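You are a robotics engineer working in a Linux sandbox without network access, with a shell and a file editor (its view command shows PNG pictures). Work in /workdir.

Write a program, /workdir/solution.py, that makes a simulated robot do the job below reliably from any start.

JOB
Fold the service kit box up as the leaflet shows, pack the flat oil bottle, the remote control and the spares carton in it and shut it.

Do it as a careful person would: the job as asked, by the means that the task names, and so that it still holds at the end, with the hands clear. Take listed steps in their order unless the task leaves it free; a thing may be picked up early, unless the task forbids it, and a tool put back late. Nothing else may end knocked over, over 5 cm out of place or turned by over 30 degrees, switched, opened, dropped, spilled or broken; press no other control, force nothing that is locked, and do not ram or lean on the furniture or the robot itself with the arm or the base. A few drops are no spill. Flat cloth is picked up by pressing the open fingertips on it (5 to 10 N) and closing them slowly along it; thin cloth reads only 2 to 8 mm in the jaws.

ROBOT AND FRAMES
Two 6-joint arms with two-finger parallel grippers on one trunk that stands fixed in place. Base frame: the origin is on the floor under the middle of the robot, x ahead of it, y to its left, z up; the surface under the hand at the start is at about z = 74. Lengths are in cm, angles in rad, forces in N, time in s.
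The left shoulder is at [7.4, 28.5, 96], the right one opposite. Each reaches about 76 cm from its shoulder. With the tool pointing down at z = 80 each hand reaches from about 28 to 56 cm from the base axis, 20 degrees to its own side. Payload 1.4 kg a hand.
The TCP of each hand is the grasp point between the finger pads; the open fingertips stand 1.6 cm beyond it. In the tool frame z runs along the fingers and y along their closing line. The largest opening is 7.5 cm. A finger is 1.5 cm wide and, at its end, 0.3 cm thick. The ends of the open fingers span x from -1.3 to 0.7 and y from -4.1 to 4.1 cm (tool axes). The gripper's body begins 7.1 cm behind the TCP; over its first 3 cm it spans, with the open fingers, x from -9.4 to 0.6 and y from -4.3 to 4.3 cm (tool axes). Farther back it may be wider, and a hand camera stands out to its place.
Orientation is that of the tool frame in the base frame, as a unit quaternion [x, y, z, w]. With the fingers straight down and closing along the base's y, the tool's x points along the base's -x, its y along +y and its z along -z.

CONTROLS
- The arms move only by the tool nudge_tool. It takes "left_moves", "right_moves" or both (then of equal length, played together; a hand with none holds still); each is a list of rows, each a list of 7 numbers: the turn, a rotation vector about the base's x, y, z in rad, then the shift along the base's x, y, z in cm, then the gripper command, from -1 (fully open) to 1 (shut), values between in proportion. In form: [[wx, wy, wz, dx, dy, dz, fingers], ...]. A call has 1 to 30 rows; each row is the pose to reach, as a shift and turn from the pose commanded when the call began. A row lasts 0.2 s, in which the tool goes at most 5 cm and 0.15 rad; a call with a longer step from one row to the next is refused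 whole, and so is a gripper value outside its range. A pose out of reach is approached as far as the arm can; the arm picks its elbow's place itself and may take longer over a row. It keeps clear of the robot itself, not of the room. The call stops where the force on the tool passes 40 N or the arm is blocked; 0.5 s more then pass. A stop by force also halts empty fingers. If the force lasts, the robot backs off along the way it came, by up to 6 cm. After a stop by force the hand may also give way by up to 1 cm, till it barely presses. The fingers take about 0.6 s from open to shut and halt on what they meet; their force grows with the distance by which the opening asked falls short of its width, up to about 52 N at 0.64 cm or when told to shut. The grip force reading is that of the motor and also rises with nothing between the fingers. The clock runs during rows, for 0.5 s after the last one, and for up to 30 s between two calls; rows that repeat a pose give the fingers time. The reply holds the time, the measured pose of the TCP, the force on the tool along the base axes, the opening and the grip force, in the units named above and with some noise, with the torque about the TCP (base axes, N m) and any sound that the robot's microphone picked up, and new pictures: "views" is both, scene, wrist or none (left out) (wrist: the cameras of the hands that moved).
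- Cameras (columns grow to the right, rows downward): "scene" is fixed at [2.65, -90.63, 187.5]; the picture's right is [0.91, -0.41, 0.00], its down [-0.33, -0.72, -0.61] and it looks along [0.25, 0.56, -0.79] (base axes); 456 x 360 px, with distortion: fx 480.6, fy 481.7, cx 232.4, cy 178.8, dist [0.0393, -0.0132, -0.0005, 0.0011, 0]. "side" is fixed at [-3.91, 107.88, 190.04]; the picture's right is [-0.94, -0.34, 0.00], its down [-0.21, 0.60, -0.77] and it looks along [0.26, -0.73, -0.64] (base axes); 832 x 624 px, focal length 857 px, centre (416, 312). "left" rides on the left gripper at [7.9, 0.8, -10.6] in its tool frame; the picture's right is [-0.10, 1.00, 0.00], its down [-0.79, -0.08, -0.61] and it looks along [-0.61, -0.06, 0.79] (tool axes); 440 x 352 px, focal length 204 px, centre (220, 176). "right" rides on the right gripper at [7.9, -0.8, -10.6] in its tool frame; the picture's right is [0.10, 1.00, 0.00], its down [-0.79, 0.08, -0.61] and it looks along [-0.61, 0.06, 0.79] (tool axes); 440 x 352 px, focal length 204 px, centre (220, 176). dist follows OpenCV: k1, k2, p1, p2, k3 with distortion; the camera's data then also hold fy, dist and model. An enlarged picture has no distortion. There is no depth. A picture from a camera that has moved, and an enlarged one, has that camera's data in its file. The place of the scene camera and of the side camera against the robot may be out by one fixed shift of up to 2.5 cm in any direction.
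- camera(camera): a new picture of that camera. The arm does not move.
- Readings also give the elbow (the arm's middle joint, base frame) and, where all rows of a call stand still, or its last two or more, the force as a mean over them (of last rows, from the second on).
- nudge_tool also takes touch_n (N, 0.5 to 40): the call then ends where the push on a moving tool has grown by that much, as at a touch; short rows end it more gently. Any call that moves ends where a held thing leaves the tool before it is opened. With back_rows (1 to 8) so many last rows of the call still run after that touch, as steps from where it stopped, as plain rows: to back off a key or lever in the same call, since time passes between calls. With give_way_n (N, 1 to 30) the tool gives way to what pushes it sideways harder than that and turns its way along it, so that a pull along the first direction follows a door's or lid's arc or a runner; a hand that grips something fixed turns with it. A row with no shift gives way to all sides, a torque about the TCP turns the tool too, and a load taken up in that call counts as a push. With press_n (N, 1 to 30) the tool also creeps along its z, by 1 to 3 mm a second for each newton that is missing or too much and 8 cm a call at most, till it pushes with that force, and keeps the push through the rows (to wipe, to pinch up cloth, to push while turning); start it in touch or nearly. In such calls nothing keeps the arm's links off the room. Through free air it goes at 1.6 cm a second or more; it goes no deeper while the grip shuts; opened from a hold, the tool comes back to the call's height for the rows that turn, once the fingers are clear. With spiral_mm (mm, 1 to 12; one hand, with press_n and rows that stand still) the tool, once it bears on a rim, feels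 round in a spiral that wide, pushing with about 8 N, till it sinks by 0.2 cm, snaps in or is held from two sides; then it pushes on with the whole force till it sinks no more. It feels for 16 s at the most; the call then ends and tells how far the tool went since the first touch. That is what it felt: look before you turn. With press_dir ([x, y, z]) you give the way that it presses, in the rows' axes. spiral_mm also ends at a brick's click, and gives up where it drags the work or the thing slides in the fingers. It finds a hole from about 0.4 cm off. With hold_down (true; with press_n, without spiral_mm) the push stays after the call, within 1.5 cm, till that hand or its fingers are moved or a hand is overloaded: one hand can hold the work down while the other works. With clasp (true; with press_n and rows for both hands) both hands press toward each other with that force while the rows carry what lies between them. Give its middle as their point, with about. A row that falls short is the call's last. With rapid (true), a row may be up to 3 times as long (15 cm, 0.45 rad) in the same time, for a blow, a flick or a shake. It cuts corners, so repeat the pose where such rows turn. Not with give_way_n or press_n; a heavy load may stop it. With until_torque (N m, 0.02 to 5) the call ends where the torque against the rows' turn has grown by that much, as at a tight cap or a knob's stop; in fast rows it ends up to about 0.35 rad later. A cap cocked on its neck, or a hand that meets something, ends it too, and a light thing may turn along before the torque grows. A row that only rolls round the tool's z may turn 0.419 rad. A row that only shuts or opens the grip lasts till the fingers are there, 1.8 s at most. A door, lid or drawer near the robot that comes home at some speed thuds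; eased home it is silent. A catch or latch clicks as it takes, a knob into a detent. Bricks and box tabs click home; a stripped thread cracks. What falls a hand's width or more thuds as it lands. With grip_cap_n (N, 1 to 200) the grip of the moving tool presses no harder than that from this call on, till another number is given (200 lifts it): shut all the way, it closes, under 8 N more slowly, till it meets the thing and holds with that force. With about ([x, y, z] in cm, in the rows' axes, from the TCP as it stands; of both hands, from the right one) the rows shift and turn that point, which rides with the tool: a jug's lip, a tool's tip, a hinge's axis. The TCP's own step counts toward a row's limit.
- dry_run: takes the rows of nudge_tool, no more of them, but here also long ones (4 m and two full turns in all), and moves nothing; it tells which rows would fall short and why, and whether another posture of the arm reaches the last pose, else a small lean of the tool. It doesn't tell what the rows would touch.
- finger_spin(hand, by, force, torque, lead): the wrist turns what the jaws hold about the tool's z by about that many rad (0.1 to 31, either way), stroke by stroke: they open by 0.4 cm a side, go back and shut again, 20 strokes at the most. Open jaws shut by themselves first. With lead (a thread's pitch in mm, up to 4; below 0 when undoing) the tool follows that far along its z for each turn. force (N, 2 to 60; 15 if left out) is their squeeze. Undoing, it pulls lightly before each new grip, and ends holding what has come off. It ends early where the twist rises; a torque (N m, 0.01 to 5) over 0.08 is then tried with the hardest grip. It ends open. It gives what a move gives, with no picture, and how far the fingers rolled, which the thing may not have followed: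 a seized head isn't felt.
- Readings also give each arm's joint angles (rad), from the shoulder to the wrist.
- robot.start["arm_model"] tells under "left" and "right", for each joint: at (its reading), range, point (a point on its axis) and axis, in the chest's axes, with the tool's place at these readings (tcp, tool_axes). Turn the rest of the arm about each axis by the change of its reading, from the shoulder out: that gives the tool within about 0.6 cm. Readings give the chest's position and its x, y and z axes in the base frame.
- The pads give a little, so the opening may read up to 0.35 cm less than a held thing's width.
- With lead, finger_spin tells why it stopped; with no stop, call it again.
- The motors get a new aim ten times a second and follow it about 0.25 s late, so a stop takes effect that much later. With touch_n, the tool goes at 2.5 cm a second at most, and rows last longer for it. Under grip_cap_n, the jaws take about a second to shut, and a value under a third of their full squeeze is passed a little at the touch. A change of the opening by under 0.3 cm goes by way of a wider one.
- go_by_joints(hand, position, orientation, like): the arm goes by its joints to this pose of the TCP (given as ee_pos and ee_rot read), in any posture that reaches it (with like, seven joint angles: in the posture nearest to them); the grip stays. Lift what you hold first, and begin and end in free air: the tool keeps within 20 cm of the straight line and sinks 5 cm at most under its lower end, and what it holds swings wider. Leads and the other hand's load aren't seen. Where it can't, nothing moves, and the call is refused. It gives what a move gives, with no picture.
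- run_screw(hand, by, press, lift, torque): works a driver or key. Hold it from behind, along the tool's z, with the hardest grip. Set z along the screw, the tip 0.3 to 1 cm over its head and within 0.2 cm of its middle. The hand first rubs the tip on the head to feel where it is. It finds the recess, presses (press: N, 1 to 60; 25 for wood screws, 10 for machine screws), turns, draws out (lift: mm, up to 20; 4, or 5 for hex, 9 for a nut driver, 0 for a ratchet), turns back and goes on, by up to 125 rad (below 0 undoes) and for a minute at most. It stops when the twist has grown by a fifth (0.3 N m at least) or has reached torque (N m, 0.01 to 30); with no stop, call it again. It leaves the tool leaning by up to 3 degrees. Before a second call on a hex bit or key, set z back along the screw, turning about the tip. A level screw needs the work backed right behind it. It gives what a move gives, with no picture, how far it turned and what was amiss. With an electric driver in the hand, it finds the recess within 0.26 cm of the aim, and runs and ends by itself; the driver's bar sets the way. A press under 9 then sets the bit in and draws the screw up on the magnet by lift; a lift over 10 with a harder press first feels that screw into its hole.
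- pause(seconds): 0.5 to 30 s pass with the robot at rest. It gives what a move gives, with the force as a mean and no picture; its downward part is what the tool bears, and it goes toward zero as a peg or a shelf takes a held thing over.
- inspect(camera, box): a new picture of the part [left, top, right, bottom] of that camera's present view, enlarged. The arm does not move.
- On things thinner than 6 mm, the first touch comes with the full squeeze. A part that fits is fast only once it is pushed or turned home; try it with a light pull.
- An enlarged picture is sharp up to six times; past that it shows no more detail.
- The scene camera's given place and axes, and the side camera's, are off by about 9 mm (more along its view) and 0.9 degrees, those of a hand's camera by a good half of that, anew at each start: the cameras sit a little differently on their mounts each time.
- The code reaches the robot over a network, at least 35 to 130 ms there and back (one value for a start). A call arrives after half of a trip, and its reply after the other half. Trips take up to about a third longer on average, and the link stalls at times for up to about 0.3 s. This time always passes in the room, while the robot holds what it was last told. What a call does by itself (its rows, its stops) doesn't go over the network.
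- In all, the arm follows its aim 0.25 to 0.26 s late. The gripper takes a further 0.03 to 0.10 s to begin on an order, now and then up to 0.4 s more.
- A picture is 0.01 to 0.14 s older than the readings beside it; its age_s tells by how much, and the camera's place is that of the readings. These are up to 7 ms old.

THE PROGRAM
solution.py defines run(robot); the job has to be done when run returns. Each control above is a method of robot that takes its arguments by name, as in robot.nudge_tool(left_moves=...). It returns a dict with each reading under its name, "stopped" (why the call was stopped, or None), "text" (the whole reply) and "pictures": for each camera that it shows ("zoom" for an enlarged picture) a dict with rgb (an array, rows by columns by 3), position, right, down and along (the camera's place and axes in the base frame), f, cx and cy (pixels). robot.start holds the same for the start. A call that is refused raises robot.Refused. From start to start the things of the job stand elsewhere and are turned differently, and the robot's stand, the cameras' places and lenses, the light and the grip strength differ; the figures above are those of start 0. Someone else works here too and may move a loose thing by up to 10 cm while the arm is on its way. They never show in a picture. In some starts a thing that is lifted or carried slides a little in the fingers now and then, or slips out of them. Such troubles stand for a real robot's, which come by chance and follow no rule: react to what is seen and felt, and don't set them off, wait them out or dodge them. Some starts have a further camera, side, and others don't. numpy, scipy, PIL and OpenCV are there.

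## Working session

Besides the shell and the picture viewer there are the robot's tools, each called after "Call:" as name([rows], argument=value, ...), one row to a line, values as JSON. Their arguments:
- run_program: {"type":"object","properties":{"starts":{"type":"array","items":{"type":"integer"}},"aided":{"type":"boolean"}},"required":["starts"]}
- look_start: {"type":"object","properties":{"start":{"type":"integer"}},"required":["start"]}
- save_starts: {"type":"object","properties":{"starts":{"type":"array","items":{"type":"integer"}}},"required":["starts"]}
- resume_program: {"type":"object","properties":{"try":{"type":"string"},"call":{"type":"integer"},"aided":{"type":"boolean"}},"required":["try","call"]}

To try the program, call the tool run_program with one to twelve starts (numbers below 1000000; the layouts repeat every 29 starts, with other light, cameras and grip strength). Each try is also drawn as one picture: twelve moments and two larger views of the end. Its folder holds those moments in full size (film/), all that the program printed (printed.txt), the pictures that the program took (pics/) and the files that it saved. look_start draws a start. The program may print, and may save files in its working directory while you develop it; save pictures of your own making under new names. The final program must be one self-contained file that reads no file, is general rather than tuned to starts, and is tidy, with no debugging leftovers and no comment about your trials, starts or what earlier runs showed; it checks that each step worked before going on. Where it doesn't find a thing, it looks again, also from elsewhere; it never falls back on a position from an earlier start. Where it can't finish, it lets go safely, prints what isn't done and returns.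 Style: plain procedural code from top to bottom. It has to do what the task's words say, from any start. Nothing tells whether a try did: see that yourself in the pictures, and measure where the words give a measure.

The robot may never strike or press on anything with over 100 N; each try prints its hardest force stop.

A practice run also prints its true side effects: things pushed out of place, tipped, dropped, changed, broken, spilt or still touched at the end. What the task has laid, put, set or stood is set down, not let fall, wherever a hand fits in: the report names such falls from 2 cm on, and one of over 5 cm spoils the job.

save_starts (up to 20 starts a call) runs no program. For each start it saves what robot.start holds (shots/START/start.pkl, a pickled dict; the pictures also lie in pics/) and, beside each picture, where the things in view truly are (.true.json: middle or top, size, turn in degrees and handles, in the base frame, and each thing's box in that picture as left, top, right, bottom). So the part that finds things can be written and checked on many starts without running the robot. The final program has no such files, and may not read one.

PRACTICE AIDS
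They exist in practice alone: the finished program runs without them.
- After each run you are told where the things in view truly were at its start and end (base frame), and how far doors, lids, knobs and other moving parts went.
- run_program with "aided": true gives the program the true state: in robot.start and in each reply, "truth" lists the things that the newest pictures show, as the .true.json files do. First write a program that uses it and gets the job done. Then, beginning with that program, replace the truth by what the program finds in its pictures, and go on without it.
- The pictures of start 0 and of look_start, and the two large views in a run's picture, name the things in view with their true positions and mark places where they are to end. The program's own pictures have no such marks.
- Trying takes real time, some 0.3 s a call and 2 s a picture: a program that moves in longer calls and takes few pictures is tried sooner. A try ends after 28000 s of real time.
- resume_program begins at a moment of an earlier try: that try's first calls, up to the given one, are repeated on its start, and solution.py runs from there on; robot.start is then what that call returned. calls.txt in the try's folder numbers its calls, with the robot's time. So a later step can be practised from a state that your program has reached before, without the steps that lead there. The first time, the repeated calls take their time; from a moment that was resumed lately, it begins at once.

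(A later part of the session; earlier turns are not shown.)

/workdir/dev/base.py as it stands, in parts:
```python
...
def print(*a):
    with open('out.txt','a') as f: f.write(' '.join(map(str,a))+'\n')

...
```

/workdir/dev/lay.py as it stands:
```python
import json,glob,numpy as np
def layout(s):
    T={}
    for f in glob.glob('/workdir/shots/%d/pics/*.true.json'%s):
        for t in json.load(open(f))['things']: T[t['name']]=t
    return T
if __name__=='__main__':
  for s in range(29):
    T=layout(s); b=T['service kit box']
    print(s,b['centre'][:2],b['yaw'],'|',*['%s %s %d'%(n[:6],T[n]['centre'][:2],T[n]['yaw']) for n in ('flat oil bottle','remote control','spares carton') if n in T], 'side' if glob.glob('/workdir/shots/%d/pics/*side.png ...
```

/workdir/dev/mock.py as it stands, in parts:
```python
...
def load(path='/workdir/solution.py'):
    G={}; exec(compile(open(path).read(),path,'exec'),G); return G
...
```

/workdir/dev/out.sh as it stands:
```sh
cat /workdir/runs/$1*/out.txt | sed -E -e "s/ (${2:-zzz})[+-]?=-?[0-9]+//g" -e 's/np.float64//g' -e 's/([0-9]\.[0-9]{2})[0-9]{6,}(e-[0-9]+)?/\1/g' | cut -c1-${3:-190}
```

```bash
cd /workdir; python3 dev/lay.py; cat tmp/park.py; ls shots/0 shots/0/pics; python3 -c "
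import json
d=json.load(open([f for f in __import__('glob').glob('/workdir/shots/0/pics/*scene.true.json')][0]))
for x in (d if isinstance(d,list) else d.get('things',d)): print(x)
" | cut -c1-330
```

```text
0 [48.9, -0.1] -176.0 | flat o [38.3, -40.5] 87 remote [55.2, -41.3] 37 spares [33.4, 19.7] 76 side
1 [47.8, 7.6] 152.0 | flat o [37.1, -31.6] -77 remote [54.3, -29.3] 152 spares [39.7, 40.6] -98 side
2 [40.8, -7.7] -23.0 | flat o [50.7, -31.5] -105 remote [65.4, -14.6] 118 spares [32.8, 39.2] -15 side
3 [46.6, -1.6] 11.0 | flat o [39.4, -27.7] 108 remote [56.3, -26.2] -169 spares [48.0, 41.8] 125 side
4 [46.8, 1.0] -4.0 | flat o [44.3, -25.2] 159 remote [76.1, -19.7] -80 spares [48.8, 39.9] -19 side
5 [44.8, -10.8] -5.0 | flat o [35.2, -37.0] 23 remote [65.1, -43.8] -157 spares [34.3, 33.0] 34 side
6 [48.4, -14.9] -3.0 | flat o [48.4, -36.0] 0 remote [58.5, -37.7] -82 spares [30.1, 27.9] -66 side
7 [41.3, -7.9] -10.0 | flat o [42.3, -39.9] 101 remote [30.0, -34.9] -107 spares [30.3, 27.5] -177 side
8 [46.2, -12.2] 16.0 | flat o [32.3, -36.2] -27 remote [57.0, -36.5] 95 spares [37.7, 32.2] -124 side
9 [41.1, -7.5] -7.0 | flat o [39.0, -33.7] -113 remote [55.6, -32.0] 30 spares [44.3, 31.9] 162 side
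10 [45.5, -19.4] -30.0 | flat o [43.0, -46.3] 85 remote [64.0, -44.0] 3 spares [52.6, 27.1] -137 side
11 [33.7, -17.7] -24.0 | flat o [41.4, -55.2] 158 remote [54.9, -40.0] 40 spares [40.1, 21.8] -42 side
12 [39.0, -18.0] -34.0 | flat o [25.2, -40.1] 148 remote [58.5, -38.9] -55 spares [56.5, 19.2] 0 side
13 [41.3, -12.5] 5.0 | flat o [47.3, -35.9] -123 remote [70.9, -25.4] 51 spares [64.3, 30.0] -40 side
14 [47.6, -1.7] -3.0 | flat o [28.5, -24.2] 167 remote [38.6, -27.3] 150 spares [34.5, 36.1] 168 side
15 [47.0, -3.3] 10.0 | flat o [45.6, -27.3] 63 remote [63.9, -25.0] -162 spares [72.3, 28.3] -117 side
16 [49.7, -14.3] 5.0 | flat o [41.7, -41.0] 180 remote [53.2, -39.0] 79 spares [49.3, 28.2] -173 side
17 [45.3, -8.2] -7.0 | flat o [37.4, -34.8] -87 remote [60.0, -34.1] 91 spares [36.9, 25.2] -63 side
18 [47.5, -9.7] 22.0 | flat o [41.0, -34.3] -98 remote [65.9, -32.5] 118 spares [60.0, 38.2] -22 side
19 [38.1, 8.0] 169.0 | flat o [37.4, -36.7] -6 remote [53.7, -28.5] -50 spares [51.4, 33.3] -1 side
20 [43.0, -7.5] 20.0 | flat o [37.0, -33.1] 134 remote [64.7, -29.6] -19 spares [41.6, 41.1] -154 side
21 [51.2, -11.6] 32.0 | flat o [44.4, -39.0] -172 remote [69.2, -38.4] -81 spares [49.0, 27.9] 100 side
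22 [41.1, 8.3] -173.0 | flat o [66.3, -25.1] -105 remote [48.2, -31.6] 36 spares [39.1, 35.6] 65 side
23 [38.4, -16.5] -4.0 | flat o [30.4, -47.3] 116 remote [46.7, -41.6] -79 spares [46.7, 23.0] -159 side
24 [46.2, -6.3] -14.0 | flat o [50.8, -44.7] -162 remote [49.3, -32.3] -111 spares [52.9, 37.3] 112 side
25 [50.3, -16.5] 1.0 | flat o [38.0, -40.3] -55 remote [58.1, -43.2] -102 spares [52.1, 20.9] -111 side
26 [52.7, 5.4] 33.0 | flat o [48.0, -24.1] 152 remote [60.8, -22.4] 107 spares [71.5, 45.0] 120 side
27 [37.8, -1.9] 20.0 | flat o [40.1, -39.2] -120 remote [61.6, -24.4] 15 spares [56.7, 36.7] -85 side
28 [44.3, -2.1] -14.0 | flat o [41.6, -30.6] 89 remote [33.3, -23.2] 75 spares [41.1, 36.1] 19 side
import sys; sys.path.insert(0,'/workdir/dev')
from mock import load
from lay import layout
import numpy as np, cv2
G=load(); P=G['PANELS']
EDGE=[23,23,21,25,31,23,25,21,22,22,27,19,17,30,25,31,27,28,29,23,23,33,23,18,28,22,31,17,25]
def R(a): return np.array([[np.cos(a),-np.sin(a)],[np.sin(a),np.cos(a)]])
def draw(m,pts): cv2.fillPoly(m,[np.int32((np.array(pts)+[0,80])*4)],1)
for s in range(29):
    T=layout(s); b=T['service kit box']; p0=np.array([*b['centre'][:2],np.radians(b['yaw'])]); flip=abs(b['yaw'])>90
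    out=[]
    for ys in (-13,-10,-7,-4,-1):
        t=np.array([np.clip(EDGE[s]+14,36,41.5),-ys if flip else ys,np.pi*np.round(p0[2]/np.pi)])
        m=np.zeros((640,400),'u1')
        for k in np.linspace(0,1,12):
            p=p0+k*(t-p0)
            for n in P: draw(m,np.array(P[n][3])@R(p[2]).T+p[:2])
        for poly in ([(-5,-22),(5,-22),(5,35),(-5,35)],[(-17,-15),(17,-15),(17,26),(-17,26)]): draw(m,np.array(poly)@R(t[2]).T+t[:2])
        D=cv2.distanceTransform(1-m,cv2.DIST_L2,5)/4; o=''
        for n,c in (('flat oil bottle','B'),('remote control','R'),('spares carton','C')):
            x=T[n]; w,l=x['size'][:2]; q=np.array([(a*w/2,bb*l/2) for a in (-1,0,1) for bb in (-1,-.5,0,.5,1)])@R(np.radians(x['yaw'])).T+x['centre'][:2]
            q=np.int32((q+[0,80])*4); d=D[q[:,1],q[:,0]].min()
            if d<0.5: o+=c
        out.append('%4s'%o)
    print(s,b['centre'][:2],b['yaw'],'|'.join(out))
shots/0:
pics
start.pkl

shots/0/pics:
000_left.json
000_left.png
000_left.true.json
000_right.json
000_right.png
000_right.true.json
000_scene.json
000_scene.png
000_scene.true.json
000_side.json
000_side.png
000_side.true.json
{'name': 'service kit box', 'centre': [48.9, -0.1, 74.1], 'size': [20.3, 16.3, 0.3], 'yaw': -176.0, 'tilt': 0, 'foot_top_z': [74.0, 74.3], 'box': [208, 112, 290, 170]}
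{'name': 'flat oil bottle', 'centre': [38.3, -40.5, 75.0], 'size': [3.8, 10.7, 2.0], 'yaw': 87.0, 'tilt': 0, 'foot_top_z': [74.0, 76.0], 'box': [259, 251, 284, 265]}
{'name': 'service kit box inside', 'top': [48.9, -0.2, 74.3], 'size': [17.6, 12.6], 'yaw': -176.0}
{'name': 'remote control', 'centre': [55.2, -41.3, 74.8], 'size': [3.6, 9.6, 1.7], 'yaw': 37.0, 'tilt': 0, 'foot_top_z': [74.0, 75.7], 'box': [324, 225, 356, 250]}
{'name': 'spares carton', 'centre': [33.4, 19.7, 75.0], 'size': [4.4, 6.6, 2.0], 'yaw': 76.0, 'tilt': 0, 'foot_top_z': [74.0, 76.0], 'box': [169, 105, 191, 119]}
{'name': 'service kit box right side', 'centre': [36.4, -0.9, 74.1], 'moves': 'turns', 'axis': [-0.06, 1.0, 0.0], 'pivot': [38.8, -0.7, 74.1], 'now': 0.0, 'shut_open': [90.0, 0.0], 'box': [198, 135, 232, 171]}
{'name': 'service kit box right front ear', 'centre': [35.7, 9.9, 74.1], 'handles': [[36.0, 12.2, 74.1]], 'moves': 'turns', 'axis': [1.0, 0.06, 0.0], 'pivot': [35.8, 6.9, 74.1], 'now': -0.0, 'shut_open': [90.0, 0.0], 'box': [190, 123, 208, 139]}
{'name': 'service kit box right back ear', 'centre': [37.1, -11.4, 74.1], 'handles': [[37.6, -13.4, 74.1]], 'moves': 'turns', 'axis': [-1.0, -0.06, 0.0], 'pivot': [36.8, -8.7, 74.1], 'now': 0.0, 'shut_open': [90.0, 0.0], 'box': [227, 170, 236, 178]}
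{'name': 'service kit box front wall', 'centre': [48.2, 10.5, 74.1], 'moves': 'turns', 'axis': [1.0, 0.06, 0.0], 'pivot': [48.4, 8.1, 74.1], 'now': -0.0, 'shut_open': [90.0, 0.0], 'box': [202, 103, 264, 134]}
{'name': 'service kit box wall top', 'centre': [48.1, 13.2, 74.1], 'moves': 'turns', 'axis': [1.0, 0.06, 0.0], 'pivot': [48.1, 12.9, 74.1], 'now': -0.0, 'shut_open': [90.0, 0.0], 'box': [202, 102, 256, 123]}
{'name': 'service kit box inner wall', 'centre': [47.9, 15.9, 74.1], 'handles': [[47.8, 17.5, 74.1]], 'moves': 'turns', 'axis': [1.0, 0.06, 0.0], 'pivot': [48.0, 13.6, 74.1], 'now': 0.0, 'shut_open': [90.0, 0.0], 'box': [197, 93, 255, 122]}
{'name': 'service kit box back wall', 'centre': [49.6, -10.6, 74.1], 'moves': 'turns', 'axis': [-1.0, -0.06, 0.0], 'pivot': [49.4, -8.2, 74.1], 'now': -0.0, 'shut_open': [90.0, 0.0], 'box': [232, 145, 299, 180]}
{'name': 'service kit box right lid wing', 'centre': [38.7, -21.7, 74.1], 'handles': [[37.5, -22.9, 74.1]], 'moves': 'turns', 'axis': [-0.06, 1.0, 0.0], 'pivot': [40.6, -21.3, 74.1], 'now': 0.0, 'shut_open': [90.0, 0.0]}
{'name': 'service kit box lid', 'centre': [50.2, -20.6, 74.1], 'moves': 'turns', 'axis': [-1.0, -0.06, 0.0], 'pivot': [49.8, -13.0, 74.1], 'now': 0.0, 'shut_open': [90.0, 0.0], 'box': [241, 157, 327, 207]}
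{'name': 'iron flywheel', 'centre': [45.5, -89.5, 75.2], 'size': [8.7, 8.8, 2.4], 'yaw': -65.0, 'tilt': 0, 'foot_top_z': [74.0, 76.4]}
{'name': 'service kit box left side', 'centre': [61.5, 0.7, 74.1], 'moves': 'turns', 'axis': [0.06, -1.0, 0.0], 'pivot': [59.0, 0.6, 74.1], 'now': 0.0, 'shut_open': [90.0, 0.0], 'box': [265, 108, 303, 145]}
```

```bash
cd /workdir; python3 dev/mont.py 4 456 shots/{0,4,6,11,13,15,21,26,19,22,2,17}/pics/000_scene.png; cat dev/mont.py; cat tmp/tv.py; cat dev/rect.py
```

```text
import sys,cv2,numpy as np,glob,os
def mont(fs,out='tmp/a.png',cols=3,w=520,gamma=0.75):
    ims=[]
    for f in fs:
        i=cv2.imread(f) if isinstance(f,str) else f
        i=cv2.resize(i,(w,int(w*0.78)),interpolation=cv2.INTER_AREA if i.shape[1]>w else cv2.INTER_CUBIC)
        i=np.clip((i/255.)**gamma*255,0,255).astype('u1')
        if isinstance(f,str): cv2.putText(i,os.path.basename(f)[:-4],(4,16),0,0.5,(0,255,255),1)
        ims.append(i)
    while len(ims)%cols: ims.append(ims[0]*0)
    cv2.imwrite(out,np.vstack([np.hstack(ims[i:i+cols]) for i in range(0,len(ims),cols)]))
if __name__=='__main__':
    mont(sys.argv[3:],cols=int(sys.argv[1]),w=int(sys.argv[2]))
import sys,pickle; sys.path.insert(0,'/workdir/dev')
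from mock import load
import numpy as np, cv2
G=load(); 
def top(p,z,ext,Sc):
    v=G['take_view']('scene',p)
    xs=np.arange(ext[1],ext[0],-1/Sc); ys=np.arange(ext[3],ext[2],-1/Sc)
    Yg,Xg=np.meshgrid(ys,xs); uv=G['project'](v,(v['at'],v['axes']),np.stack([Xg,Yg,Xg*0+z],-1)).astype('f4')
    o=cv2.remap(np.ascontiguousarray(v['rgb'][:,:,::-1]),uv[...,0],uv[...,1],cv2.INTER_LINEAR)
    o=(255*(o/255.)**0.8).astype('u1')
    for x in range(10,101,10):
        for y in range(-50,51,10): cv2.circle(o,(int((ext[3]-y)*Sc),int((ext[1]-x)*Sc)),2 if (x%30==0 and y==0) else 1,(0,0,255),-1)
    return o
ims=[]
for s in range(29):
    st=pickle.load(open(f'/workdir/shots/{s}/start.pkl','rb')); o=top(st['pictures']['side' if len(sys.argv)<2 else sys.argv[1]],74,(10,85,-55,50),3.0); cv2.putText(o,str(s),(4,16),0,.6,(0,255,255),2); ims.append(o)
ims.append(ims[0]*0)
cv2.imwrite('/workdir/tmp/a.png',np.vstack([np.hstack(ims[i:i+5]) for i in range(0,30,5)]))
"""rectify wrist pictures onto the box plane"""
import sys,pickle,glob
sys.path.insert(0,'/workdir/dev')
from mock import load
G=load(); globals().update(G)
def state(run,n):
    L=pickle.load(open(glob.glob('/workdir/runs/%s*'%run)[0]+'/log.pkl','rb')); l=[x for x in L if x[0]==n][0]
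    S.update(pickle.loads(l[4])); S['reply']=l[3]
    for g in S['goal'].values(): g.setdefault('e',0.)
    return l
def view_of(run,n,cam):
    l=state(run,n); pic=dict(l[3]['pics'][cam]); pic['rgb']=cv2.imread(glob.glob('/workdir/runs/%s*/c%03d_%s.png'%(run,n,cam))[0])[:,:,::-1]
    return take_view(cam,pic)
def rect(v,est,xs,ys,z=0.3):
    o,A=box_frame(est); g=np.stack(np.meshgrid(xs,ys,[z]),-1)[:,:,0]@A.T+o
    px=project(v,camera_pose(v,est),g).astype('f4')
    return cv2.remap(np.ascontiguousarray(v['rgb']),px[...,0],px[...,1],cv2.INTER_CUBIC)
if __name__=='__main__':
    state('024',13); est=S['est']; ims=[]
    for f in sorted(glob.glob('/workdir/runs/024*/c0*_*.png'))[:10]:
        n,c=f.split('/')[-1][1:-4].split('_'); v=view_of('024',int(n),c)
        im=rect(v,est,np.arange(-11,11,.03),np.arange(-5.5,-9.5,-.03))
        for y in (-7,-7.5,-8): 
            im[int((-5.5-y)/.03),::40]=255; im[int((-5.5-y)/.03),1::40]=255
        ims.append(im)
    cv2.imwrite('/workdir/tmp/a.png',np.vstack([np.hstack(ims[i:i+2]) for i in range(0,len(ims)-1,2)])[:,:,::-1])
```

View /workdir/tmp/a.png

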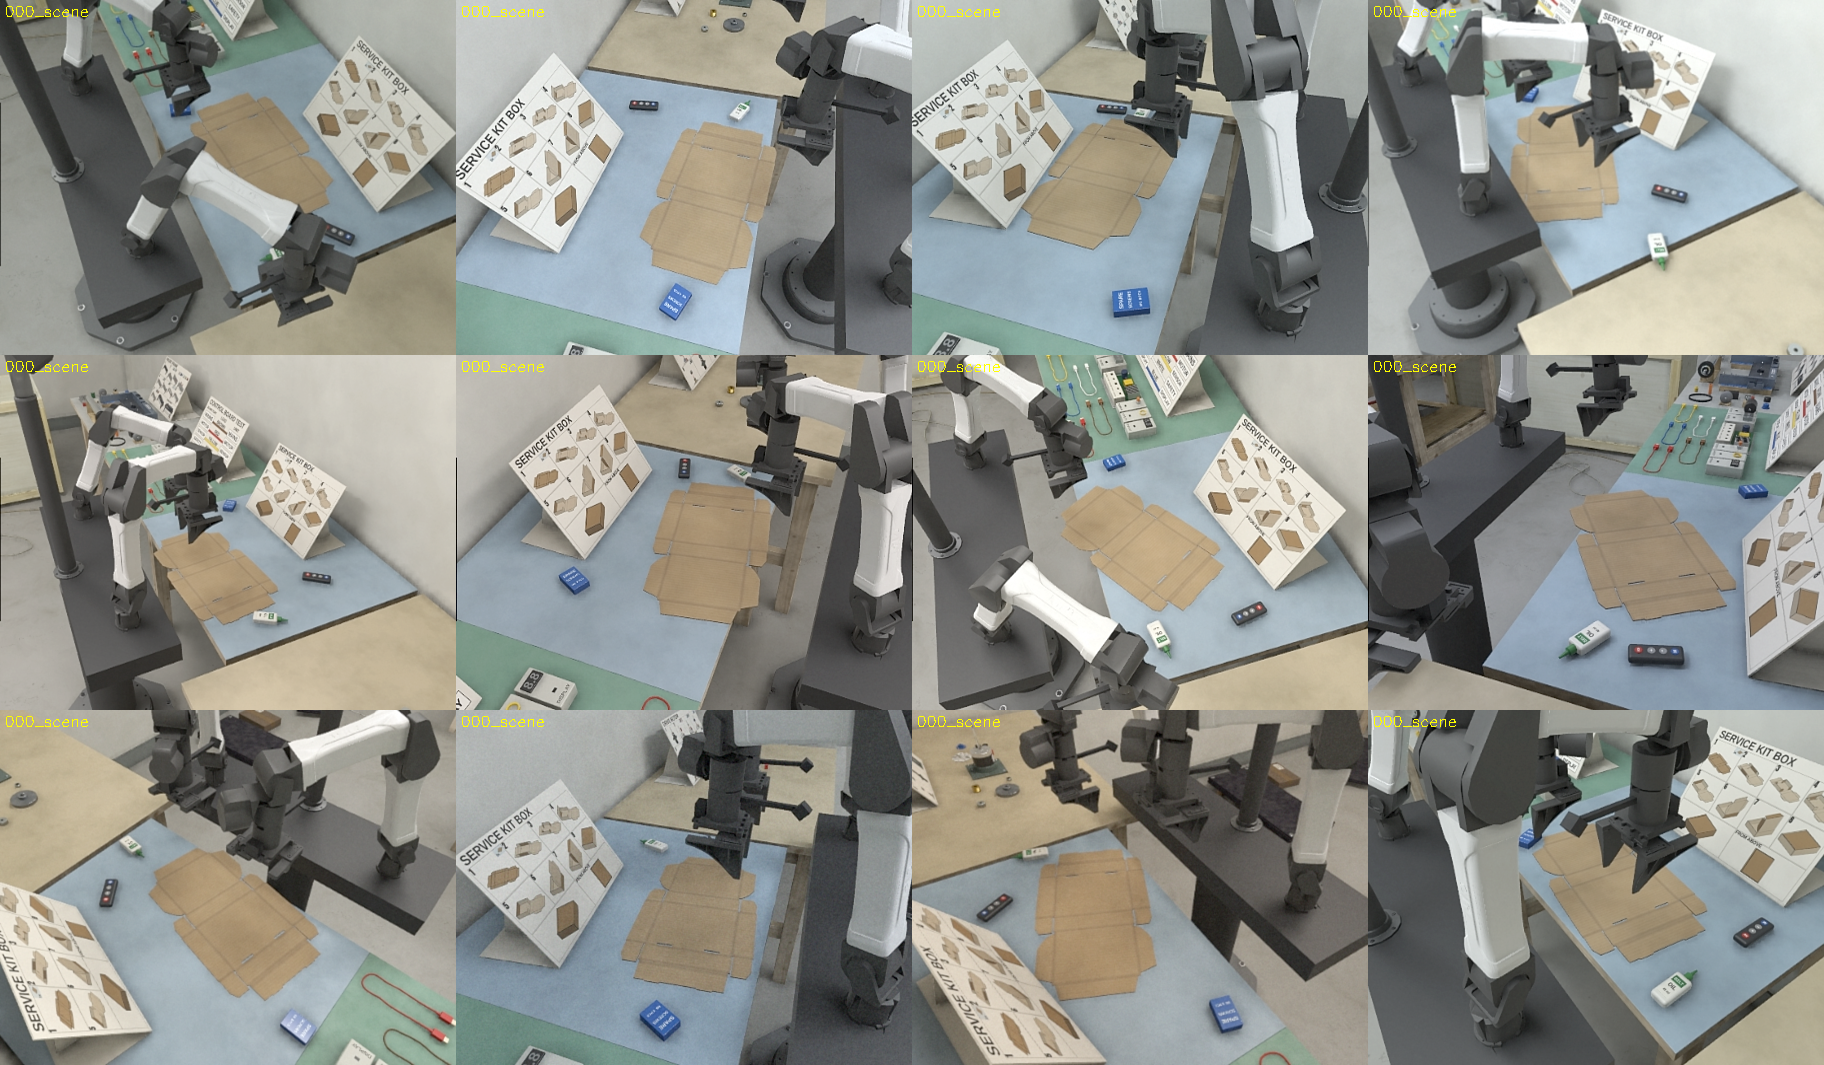

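```bash
cd /workdir; python3 - <<'E'
import sys; sys.path.insert(0,'dev')
from lay import layout
for s in (0,7,11,26):
    T=layout(s)
    print(s,[(n,T[n].get('centre'),T[n].get('size'),T[n].get('yaw')) for n in T if 'service kit box' not in n and 'centre' in T[n] and abs(T[n]['centre'][1])<62])
E
python3 tmp/tv.py; ls runs/055*/ | head -20; cat runs/055*/out.txt | tail -42 | cut -c1-200
```

```text
0 [('flat oil bottle', [38.3, -40.5, 75.0], [3.8, 10.7, 2.0], 87.0), ('remote control', [55.2, -41.3, 74.8], [3.6, 9.6, 1.7], 37.0), ('spares carton', [33.4, 19.7, 75.0], [4.4, 6.6, 2.0], 76.0)]
7 [('flat oil bottle', [42.3, -39.9, 75.0], [3.8, 10.7, 2.0], 101.0), ('remote control', [30.0, -34.9, 74.8], [3.6, 9.6, 1.7], -107.0), ('spares carton', [30.3, 27.5, 75.0], [4.4, 6.6, 2.0], -177.0)]
11 [('flat oil bottle', [41.4, -55.2, 75.0], [3.8, 10.7, 2.0], 158.0), ('remote control', [54.9, -40.0, 74.8], [3.6, 9.6, 1.7], 40.0), ('spares carton', [40.1, 21.8, 75.0], [4.4, 6.6, 2.0], -42.0)]
26 [('flat oil bottle', [48.0, -24.1, 75.0], [3.8, 10.7, 2.0], 152.0), ('remote control', [60.8, -22.4, 74.8], [3.6, 9.6, 1.7], 107.0), ('spares carton', [71.5, 45.0, 75.0], [4.4, 6.6, 2.0], 120.0)]
c422_left.png
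c423_left.png
c424_left.png
c427_left.png
c433_left.png
c434_left.png
c435_left.png
c436_left.png
c439_left.png
c446_left.png
c447_left.png
c448_left.png
c449_left.png
c452_left.png
c456_right.png
c457_right.png
c462_right.png
c470_left.png
c471_left.png
c472_left.png
[611]  R 5.9,-0.0,0.8 miss -0.02,0.04,0.00 tilt 0,-0 w 4.62 0N f 0.0,0.0,0.0 F 1.0,0.4,-0.0 front=90 top=80 inner=99 back=23 flap=54 side+=90 rear+=90 wing+=67 side-=90 ear-=90 rear-=87
[612]  R 5.9,-0.0,10.8 miss 0.07,-0.18,0.22 tilt 0,-0 w 4.62 0N f 0.0,0.0,0.0 F 0.2,-0.3,-0.6 front=90 top=80 inner=99 back=23 flap=54 side+=90 rear+=90 wing+=67 side-=90 ear-=90 rear-=87
[612] carry spares carton left (1, 1, np.float64(1.1102230246251565e-16), 0)
[618]  L -10.2,35.3,0.5 miss -0.04,-0.10,1.14 tilt 0,-0 w 6.98 0N f 0.0,0.0,0.0 F -0.7,1.4,17.9 front=90 top=80 back=23 flap=54 wing+=67 ear-=90 rear-=87 wing-=91
[619]  L -10.2,35.3,0.5 miss -0.32,-0.66,1.13 tilt -1,-2 w 0.0 3N f 0.0,0.0,0.0 F -0.9,1.4,15.9 front=90 top=80 inner=99 back=23 flap=54 wing+=67 ear-=90 rear-=87 wing-=91
[620]  L -10.2,35.3,10.5 miss 0.30,-0.13,0.10 tilt 1,-0 w 0.0 1N f 0.0,0.0,0.0 F -0.4,-0.1,-0.9 front=90 top=80 inner=99 back=23 flap=54 wing+=67 ear-=90 rear-=87 wing-=91
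[627]  L 0.0,3.0,0.8 miss -0.15,-0.06,-0.31 tilt -1,-0 w 0.0 2N f 0.0,0.0,-3.0 F -0.6,-0.1,0.7 front=90 top=80 inner=99 back=23 side+=90 ear+=90 rear+=90 side-=90 ear-=90 rear-=87
[628]  L 0.0,3.0,0.8 miss -0.14,-0.15,-0.32 tilt -1,-0 w 5.36 0N f 0.0,0.0,0.0 F 0.7,-0.8,0.0 front=90 top=80 inner=99 back=22 side+=90 ear+=90 rear+=90 side-=90 ear-=90 rear-=87 box [39.3, -7.2, 74.1
[629]  L 0.0,3.0,10.8 miss 0.19,-0.15,0.55 tilt 0,-1 w 5.36 0N f 0.0,0.0,0.0 F -1.8,1.7,0.2 front=90 top=80 inner=99 back=22 side+=90 rear+=90 side-=90 ear-=90 rear-=87 wing-=91
[631]  peek front=90 top=80 inner=99 flap=54 ear-=90 wing-=91
[631] lower left (0.25, np.float64(-0.8999999999999999), -0.25) hold [-6.   -7.95  5.1 ] [-0.19  0.44 -0.88] [0.89 0.46 0.04]
[634]  R -6.0,-8.0,5.1 miss -0.01,-0.01,0.04 tilt -11,25 w 0.0 42N f 0.0,0.0,-12.0 F 0.3,-1.8,16.2 front=90 top=80 inner=99 back=22 flap=54 side+=90 rear+=90 side-=90 ear-=90 rear-=87
[637]  L -0.0,13.3,17.2 miss 0.46,-0.73,0.85 tilt 2,-22 w 0.0 45N f 0.0,-1.9,0.5 F -1.3,2.0,-0.7 front=90 top=80 inner=99 back=70 lid=9 flap=58 wing+=67 side-=90 ear-=90 rear-=88 wing-=91 box [39.3, -
[638]  L 0.0,2.5,16.2 miss 0.17,-0.37,0.72 tilt 1,-21 w 0.0 45N f 0.0,-1.8,-0.9 F -1.6,2.2,0.3 front=90 top=80 inner=99 back=90 lid=26 flap=58 wing+=67 side-=90 ear-=90 rear-=90 wing-=91 box [39.3, -7
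[639]  L -0.0,-0.8,11.5 miss 0.14,-0.12,2.69 tilt 1,-22 w 0.0 45N f 0.0,-1.1,-1.6 F 0.0,1.8,7.4 front=90 top=80 inner=99 back=91 lid=43 flap=58 side+=89 wing+=62 side-=90 ear-=90 wing-=91 box [39.3, -
[641] tuck (0.45, np.float64(0.6000000000000003), 0.75) [np.float64(0.13), np.float64(0.17), np.float64(0.2)] [ 0.01  0.75 -0.66] [array([-0.00125083,  0.07800834, -1.72801458]), array([-0.1628059 , 1
[642]  R 0.0,-9.4,16.1 miss -0.26,0.21,-0.03 tilt 3,48 w 0.0 41N f 0.0,0.0,0.0 F 1.5,-0.6,0.0 front=90 top=80 inner=99 back=91 lid=50 flap=58 side+=89 wing+=46 side-=90 ear-=90 wing-=91
[643]  R 0.0,-7.0,12.1 miss -0.40,0.52,-0.23 tilt 2,49 w 0.0 41N f 0.0,2.1,-2.6 F -0.4,-0.7,2.4 front=90 top=80 inner=99 back=91 lid=51 flap=85 side+=89 wing+=44 side-=90 ear-=90 wing-=91
[644] post (0.05, np.float64(-0.8999999999999999), -0.25) [np.float64(0.3426334933014373), np.float64(0.3426334933014373)] [-0.12 -0.22 -0.97]
[645]  L 0.0,11.3,8.1 miss 0.27,-0.21,0.64 tilt -6,-14 w 0.0 46N f 0.0,0.0,0.0 F 0.8,0.2,0.6 front=90 top=80 inner=99 back=90 lid=51 flap=85 rear+=92 wing+=43 ear-=90 rear-=90 wing-=91
[650]  L -0.0,8.8,0.1 miss 0.12,-0.26,-0.27 tilt -6,-13 w 0.0 45N f -0.0,-4.0,-20.0 F -0.8,4.1,21.1 front=90 top=80 inner=99 back=90 lid=51 flap=86 side+=89 rear+=92 ear-=90 rear-=90 wing-=91
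[651]  R 0.0,-7.0,11.3 miss -0.34,0.71,-0.12 tilt 2,49 w 0.0 41N f 0.0,3.8,-3.2 F 0.2,-2.1,1.7 front=90 top=80 inner=99 back=90 lid=52 flap=95 side+=89 rear+=92 ear-=90 rear-=90 wing-=91
[652]  R 0.0,-6.9,10.0 miss -0.32,0.89,0.21 tilt 2,50 w 0.0 41N f 0.1,4.6,-2.8 F 0.8,-1.6,2.5 front=90 top=80 inner=99 back=90 lid=52 flap=105 side+=89 rear+=92 ear-=90 rear-=90 wing-=91 box [39.3, -7
[653]  R 0.0,-6.7,9.0 miss -0.80,1.19,-0.23 tilt 0,50 w 0.0 41N f 0.2,4.9,-2.4 F 0.3,-1.1,0.2 front=90 top=80 inner=99 back=62 lid=30 side+=89 rear+=91 side-=90 ear-=90 rear-=88 wing-=91 box [38.8, -1
[654]  R -0.0,-6.6,7.9 miss -0.17,0.95,0.35 tilt 2,50 w 0.0 42N f 0.6,2.1,0.1 F -0.7,1.5,0.7 front=90 top=80 inner=99 back=62 lid=30 side+=89 rear+=91 side-=90 ear-=90 rear-=88 wing-=91 box [38.8, -10
[655]  R -0.0,-6.7,6.8 miss -0.02,0.63,0.53 tilt 3,50 w 0.0 41N f 0.5,0.1,1.3 F 0.4,0.4,1.1 front=90 top=80 inner=99 back=62 lid=30 side+=89 rear+=91 side-=90 ear-=90 rear-=88 wing-=91
[656]  R -0.0,-6.9,5.8 miss 0.14,0.32,0.60 tilt 3,49 w 0.0 41N f 0.4,-0.9,1.8 F 0.3,1.0,0.2 front=90 top=80 inner=99 back=62 lid=30 side+=89 rear+=91 side-=90 ear-=90 rear-=88 wing-=91
[657]  R -0.0,-7.0,5.0 miss 0.03,0.21,0.34 tilt 3,49 w 0.0 41N f 0.4,-1.1,1.5 F -0.9,1.0,0.8 front=90 top=80 inner=99 back=62 lid=30 side+=89 rear+=91 side-=90 ear-=90 rear-=88 wing-=91
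[658]  peek front=90 top=80 inner=99 back=62 lid=30 side+=89 ear+=90 rear+=91 side-=90 rear-=88 wing-=91
[659]  R -0.0,-8.5,5.6 miss -0.20,0.36,0.06 tilt 3,49 w 0.0 41N f 0.0,0.0,0.0 F -0.3,-0.1,-0.4 front=90 top=80 inner=99 back=62 lid=30 side+=89 ear+=90 rear+=91 side-=90 rear-=88 wing-=91
[660]  peek front=90 top=80 inner=99 back=62 lid=30 side+=89 ear+=90 rear+=91 side-=90 rear-=88 wing-=91
[661]  R -0.0,-9.0,11.0 miss -0.31,0.36,-0.08 tilt 3,49 w 0.0 41N f 0.0,0.0,0.0 F -1.0,0.2,-1.4 front=90 top=80 inner=99 back=62 lid=30 side+=89 ear+=90 rear+=91 wing+=52 rear-=88 wing-=91
[662]  R -0.0,-4.5,7.5 miss -0.36,0.28,0.09 tilt 2,48 w 0.0 41N f 0.0,0.0,0.0 F -0.0,-0.1,1.0 front=90 top=80 inner=99 back=62 lid=30 side+=89 ear+=90 rear+=91 side-=90 rear-=88 wing-=91
[663]  R -0.0,-4.5,6.5 miss -0.51,-0.26,-1.00 tilt 2,46 w 0.0 42N f 0.0,0.0,-3.0 F -0.3,0.2,0.7 front=90 top=80 inner=99 back=62 lid=30 side+=89 ear+=90 rear+=91 side-=90 rear-=88 wing-=91
[664]  R -0.0,-4.5,5.7 miss -0.29,-0.26,-0.77 tilt 3,46 w 0.0 41N f 0.3,-0.5,-1.3 F 0.4,0.5,0.7 front=90 top=80 inner=99 back=62 lid=30 side+=89 ear+=90 rear+=91 side-=90 rear-=88 wing-=91
[665]  R -0.0,-4.5,5.1 miss -0.41,-0.09,-0.53 tilt 2,47 w 0.0 42N f 0.5,-0.7,-0.0 F -1.5,-0.4,0.5 front=90 top=80 inner=99 back=62 lid=30 side+=89 ear+=90 rear+=91 side-=90 rear-=88 wing-=91
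[666]  R -0.0,-4.5,4.9 miss -0.10,-0.00,-0.19 tilt 3,48 w 0.0 42N f 0.7,-1.1,0.9 F -0.8,-0.8,0.9 front=90 top=80 inner=99 back=62 lid=30 side+=89 ear+=90 rear+=91 side-=90 rear-=88 wing-=91
[667]  R -0.0,-4.5,4.9 miss -0.14,-0.01,-0.27 tilt 3,48 w 0.0 42N f 0.8,-1.3,1.3 F -0.1,0.0,0.5 front=90 top=80 inner=99 back=62 lid=30 side+=89 ear+=90 rear+=91 side-=90 rear-=88 wing-=91
[669]  L -0.0,10.6,9.1 miss 0.05,0.11,0.11 tilt -7,-13 w 0.0 45N f 0.0,0.0,0.0 F 0.2,-0.0,-1.2 front=90 top=80 inner=99 back=55 lid=30 flap=59 side+=89 ear+=90 wing+=52 side-=90 wing-=91
[670]  R 0.0,-5.0,9.0 miss -0.09,0.14,-0.11 tilt 3,48 w 0.0 41N f 0.0,0.0,0.0 F 1.5,0.7,-1.4 front=90 top=80 inner=99 back=55 lid=30 flap=59 side+=89 ear+=90 rear+=91 wing+=52 wing-=91
[672]  peek front=90 top=80 inner=99 lid=28 flap=59 side+=89 ear+=90 side-=90 ear-=90 wing-=91
[674]  peek front=90 top=80 inner=99 lid=28 flap=59 side+=89 ear+=90 side-=90 ear-=90 wing-=91
```

View /workdir/tmp/a.png

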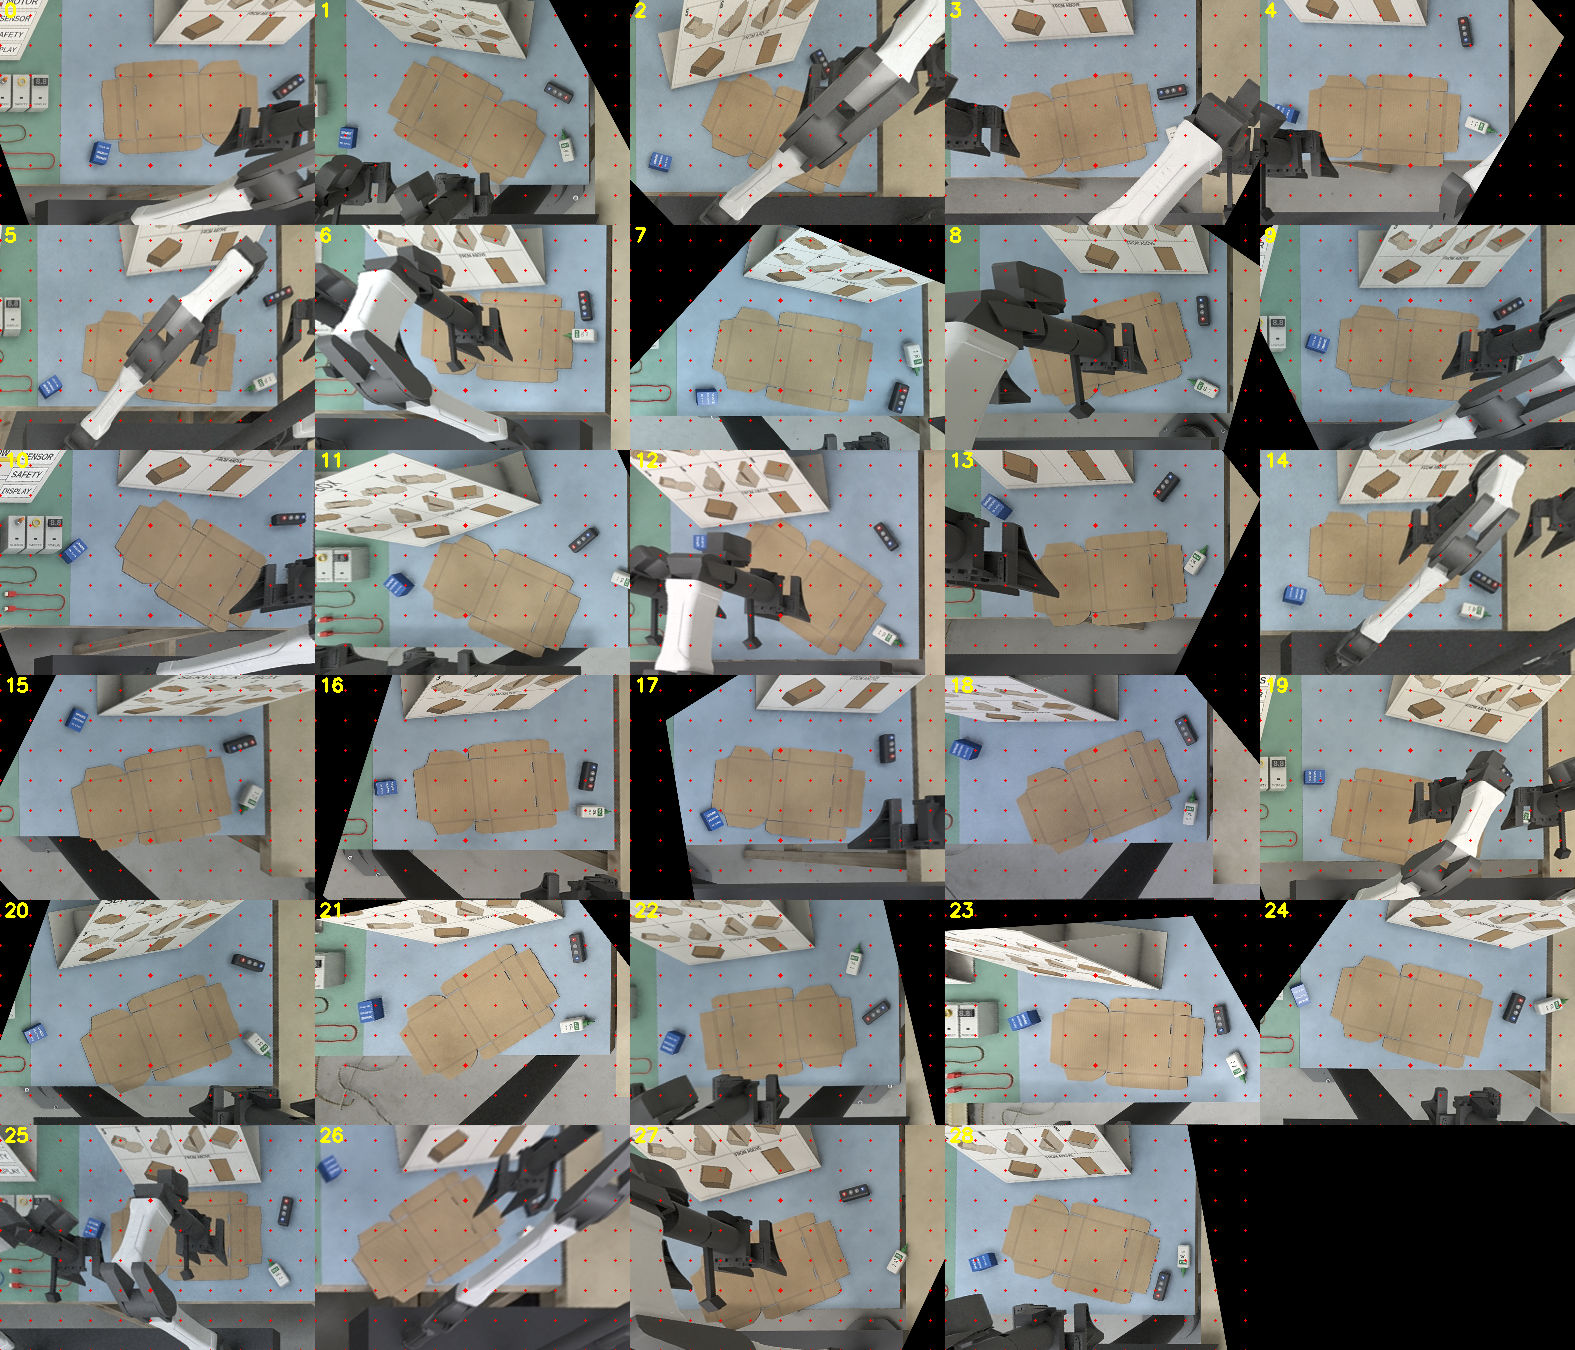

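```bash
cd /workdir; sh dev/out.sh 055 'front|top|inner|side|ear|rear' 170 | head -42; for r in 02{4,5,6,9} 03{0,1,2,3}; do grep -l "push " runs/$r*/out.txt; done
```

```text
[417] [74.27] [0.74 0.78 0.02] [39.54 -6.02  0.03] 10.8
[417] stroke wing+ left [21, (0.09), 1] 34 18 inside 2.72 rests 10.8
[422]  L 7.0,21.0,0.3 miss -0.15,-0.17,-0.39 tilt -1,5 w 6.12 10N f -1.3,0.0,-18.0 F 2.8,0.0,15.8 wing+=11 wing-=91 box [38.9, -6.8, 74.2] 1.0 t0
[423]  L 7.0,21.0,0.3 miss 0.17,-0.29,-0.35 tilt 11,4 w 5.48 9N f -1.3,0.0,-18.0 F 4.6,0.5,16.1 wing+=29 wing-=91
[424]  L 7.0,21.0,0.3 miss 0.69,-0.43,-0.50 tilt 24,4 w 3.7 10N f -1.3,0.0,-18.0 F 4.9,1.5,12.2 wing+=34 wing-=91 box [38.4, -7.0, 74.2] 1.0 t0
[427]  L 7.0,21.0,7.3 miss -0.00,0.17,-0.18 tilt 10,6 w 7.48 0N f 0.0,0.0,0.0 F -1.2,0.6,-0.9 wing+=17 wing-=91 box [38.0, -7.3, 74.2] 2.0 t0
[427] stroke wing+ left [21, (0.19), 1] 34 21 inside 2.82 rests 16.6
[433]  L 6.9,21.0,0.3 miss 0.09,-0.58,-0.31 tilt 0,10 w 5.76 11N f -1.5,0.0,-21.0 F 2.3,-0.5,19.7 wing+=17 wing-=91
[434]  L 6.9,21.0,0.3 miss 0.45,-0.68,-0.29 tilt 11,9 w 5.38 8N f -1.5,0.0,-21.0 F 3.3,-0.4,20.3 wing+=33 wing-=91
[435]  L 6.9,21.0,0.3 miss 0.74,-0.71,-0.41 tilt 23,10 w 4.4 6N f -1.5,0.0,-21.0 F 5.3,0.0,17.5 wing+=47 wing-=91 box [37.9, -7.3, 74.2] 2.0 t0
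[436]  L 6.9,21.0,0.3 miss 1.17,-0.86,-0.49 tilt 35,10 w 3.56 12N f -1.5,0.0,-21.0 F 7.1,0.8,15.4 wing+=52 wing-=91 box [37.8, -7.5, 74.2] 3.0 t0
[439]  L 6.9,21.0,7.3 miss 0.07,0.32,-0.20 tilt 10,12 w 7.48 0N f 0.0,0.0,0.0 F 0.2,0.5,-1.2 wing+=28 wing-=91 box [37.5, -7.7, 74.2] 4.0 t0
[439] stroke wing+ left [21, (0.19), 1] 34 21 inside 3.11 rests 27.6
[446]  L 6.6,21.0,0.3 miss -0.09,-0.50,-0.30 tilt -0,10 w 6.0 6N f -1.5,0.0,-21.0 F 2.1,0.1,19.5 wing+=28 wing-=91
[447]  L 6.6,21.0,0.3 miss 0.64,-0.71,-0.28 tilt 12,9 w 4.76 8N f -1.5,0.0,-21.0 F 3.1,1.2,18.6 wing+=45 wing-=91
[448]  L 6.6,21.0,0.3 miss 1.33,-0.85,-0.37 tilt 25,9 w 3.36 12N f -1.5,0.0,-21.0 F 6.2,0.7,16.5 flap=1 wing+=54 wing-=91 box [37.2, -7.9, 74.2] 4.0 t0
[449]  L 6.6,21.0,0.3 miss 1.23,-0.96,-0.27 tilt 35,10 w 3.32 9N f -1.5,0.0,-21.0 F 7.4,0.2,16.1 flap=1 wing+=65 wing-=91 box [37.1, -8.1, 74.2] 5.0 t0
[452]  L 6.6,21.0,7.3 miss 0.16,0.11,-0.04 tilt 10,12 w 7.5 0N f 0.0,0.0,0.0 F 0.2,-0.2,-1.9 flap=1 wing+=36 wing-=91 box [36.7, -8.3, 74.2] 6.0 t0
[452] drag right ('side-', 0, (1.11), 1)
[456]  R -10.1,0.0,2.2 miss -0.10,0.12,-0.26 tilt -0,0 w 0.22 31N f 0.0,0.0,0.0 F -0.3,-0.0,0.3 wing-=91 box [36.5, -8.2, 74.2] 6.0 t0
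[457]  R -7.7,2.0,2.2 miss -0.00,0.10,-0.19 tilt -0,0 w 0.22 31N f 0.0,0.0,0.0 F -0.6,-1.2,-0.6 wing-=91 box [38.9, -6.9, 74.2] 0.0 t0
[462]  R -7.7,2.0,9.2 miss 0.10,0.07,0.16 tilt 1,0 w 4.02 0N f 0.0,0.0,0.0 F -0.8,-0.6,-1.5 wing-=91 box [39.2, -7.0, 74.2] 0.0 t0
[462] stroke wing+ left [21, (0.09), 1] 20.79 21 inside 3.43 rests 36.2
[470]  L 6.3,21.0,0.3 miss -1.02,-0.27,-0.38 tilt -2,5 w 4.18 5N f -1.5,-0.0,-21.0 F 0.8,0.3,17.7 flap=1 wing+=68 wing-=91 box [39.3, -7.0, 74.2] 0.0 t0
[471]  L 6.3,21.0,0.3 miss -0.09,-0.43,-0.36 tilt 6,4 w 2.88 13N f -1.5,-0.0,-21.0 F 3.3,0.3,18.5 flap=1 wing+=97 wing-=91
[472]  L 6.3,21.0,0.3 miss 0.97,-0.51,-0.22 tilt 15,3 w 1.64 6N f -1.5,-0.0,-21.0 F 4.1,1.2,16.9 flap=1 wing+=107 wing-=91
[473]  L 6.3,21.0,0.3 miss 1.17,-0.58,-0.53 tilt 22,3 w 0.24 18N f -1.5,-0.0,-21.0 F 6.2,1.3,14.0 flap=1 wing+=112 wing-=91 box [39.0, -7.3, 74.2] 1.0 t0
[474]  L 6.3,21.0,0.3 miss 1.17,-0.58,-0.53 tilt 22,3 w 0.24 18N f -1.5,-0.0,-21.0 F 6.1,1.2,14.2 flap=1 wing+=112 wing-=91
[476]  L 6.3,21.0,7.3 miss 0.11,0.14,-0.06 tilt 10,6 w 7.48 0N f 0.0,0.0,0.0 F 1.2,0.1,-2.0 flap=1 wing+=63 wing-=91 box [38.3, -7.6, 74.2] 2.0 t0
[476] stroke wing+ left [21, (-1.11), 1] 15.78 21 inside 3.6 rests 62.9
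[483]  L 6.1,21.0,0.3 miss -0.88,-0.21,-0.34 tilt -2,-1 w 3.08 11N f -1.5,-0.0,-21.0 F 1.6,-0.7,18.4 flap=1 wing+=89 wing-=91
[484]  L 6.1,21.0,0.3 miss 0.53,-0.31,-0.23 tilt 6,-2 w 3.0 14N f -1.5,-0.0,-21.0 F 4.4,-0.2,17.3 flap=1 wing+=98 wing-=91
[485]  L 6.1,21.0,0.3 miss 0.31,-0.29,-0.25 tilt 10,-2 w 2.92 9N f -1.5,-0.0,-21.0 F 4.6,-0.1,17.2 flap=1 wing+=106 wing-=91
[486]  L 6.1,21.0,0.3 miss 0.62,-0.39,-0.21 tilt 17,-1 w 1.92 4N f -1.5,-0.0,-21.0 F 4.2,-0.1,16.0 flap=1 wing+=128 wing-=91
[487]  L 6.1,21.0,0.3 miss 0.73,-0.49,-0.45 tilt 17,-2 w 0.22 29N f -1.5,-0.0,-21.0 F 5.3,-0.0,14.2 flap=1 wing+=108 wing-=91 box [37.7, -8.0, 74.2] 4.0 t0
[489]  L 6.1,21.0,7.3 miss 0.09,0.09,0.09 tilt 10,0 w 7.48 0N f 0.0,0.0,0.0 F 0.4,-0.2,-0.4 flap=1 wing+=67 wing-=91 box [37.0, -8.2, 74.2] 5.0 t0
[489] drag right ('side-', 0, (1.11), 1)
[493]  R -10.1,-0.0,2.2 miss -0.03,-0.18,-0.06 tilt 0,-0 w 0.22 30N f 0.0,0.0,0.0 F -0.3,-0.1,0.5 wing-=91 box [36.9, -8.1, 74.2] 6.0 t0
[494]  R -8.0,1.9,2.2 miss 0.05,-0.16,0.11 tilt 0,-0 w 0.22 30N f 0.0,0.0,0.0 F -1.5,-0.7,-0.3 back=-1 wing-=91 box [39.1, -6.9, 74.4] 0.0 t0
[499]  R -8.0,1.9,9.2 miss 0.15,-0.05,0.08 tilt 0,0 w 4.02 0N f 0.0,0.0,0.0 F 0.5,-1.1,-0.5 wing-=91 box [39.1, -6.8, 74.2] 0.0 t0
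[499] stroke flap left [0, 0, 1] 28 21 inside 2.78 rests 0.7
[506]  L 0.0,26.5,0.2 miss -0.09,0.49,-0.41 tilt -0,-1 w 6.54 11N f 0.0,-1.5,-21.0 F -0.2,2.3,19.9 wing+=67 wing-=91 box [39.1, -6.4, 74.2] 0.0 t0
runs/024_start7/out.txt
runs/026_start7/out.txt
runs/031_start7/out.txt
runs/032_start7/out.txt
```

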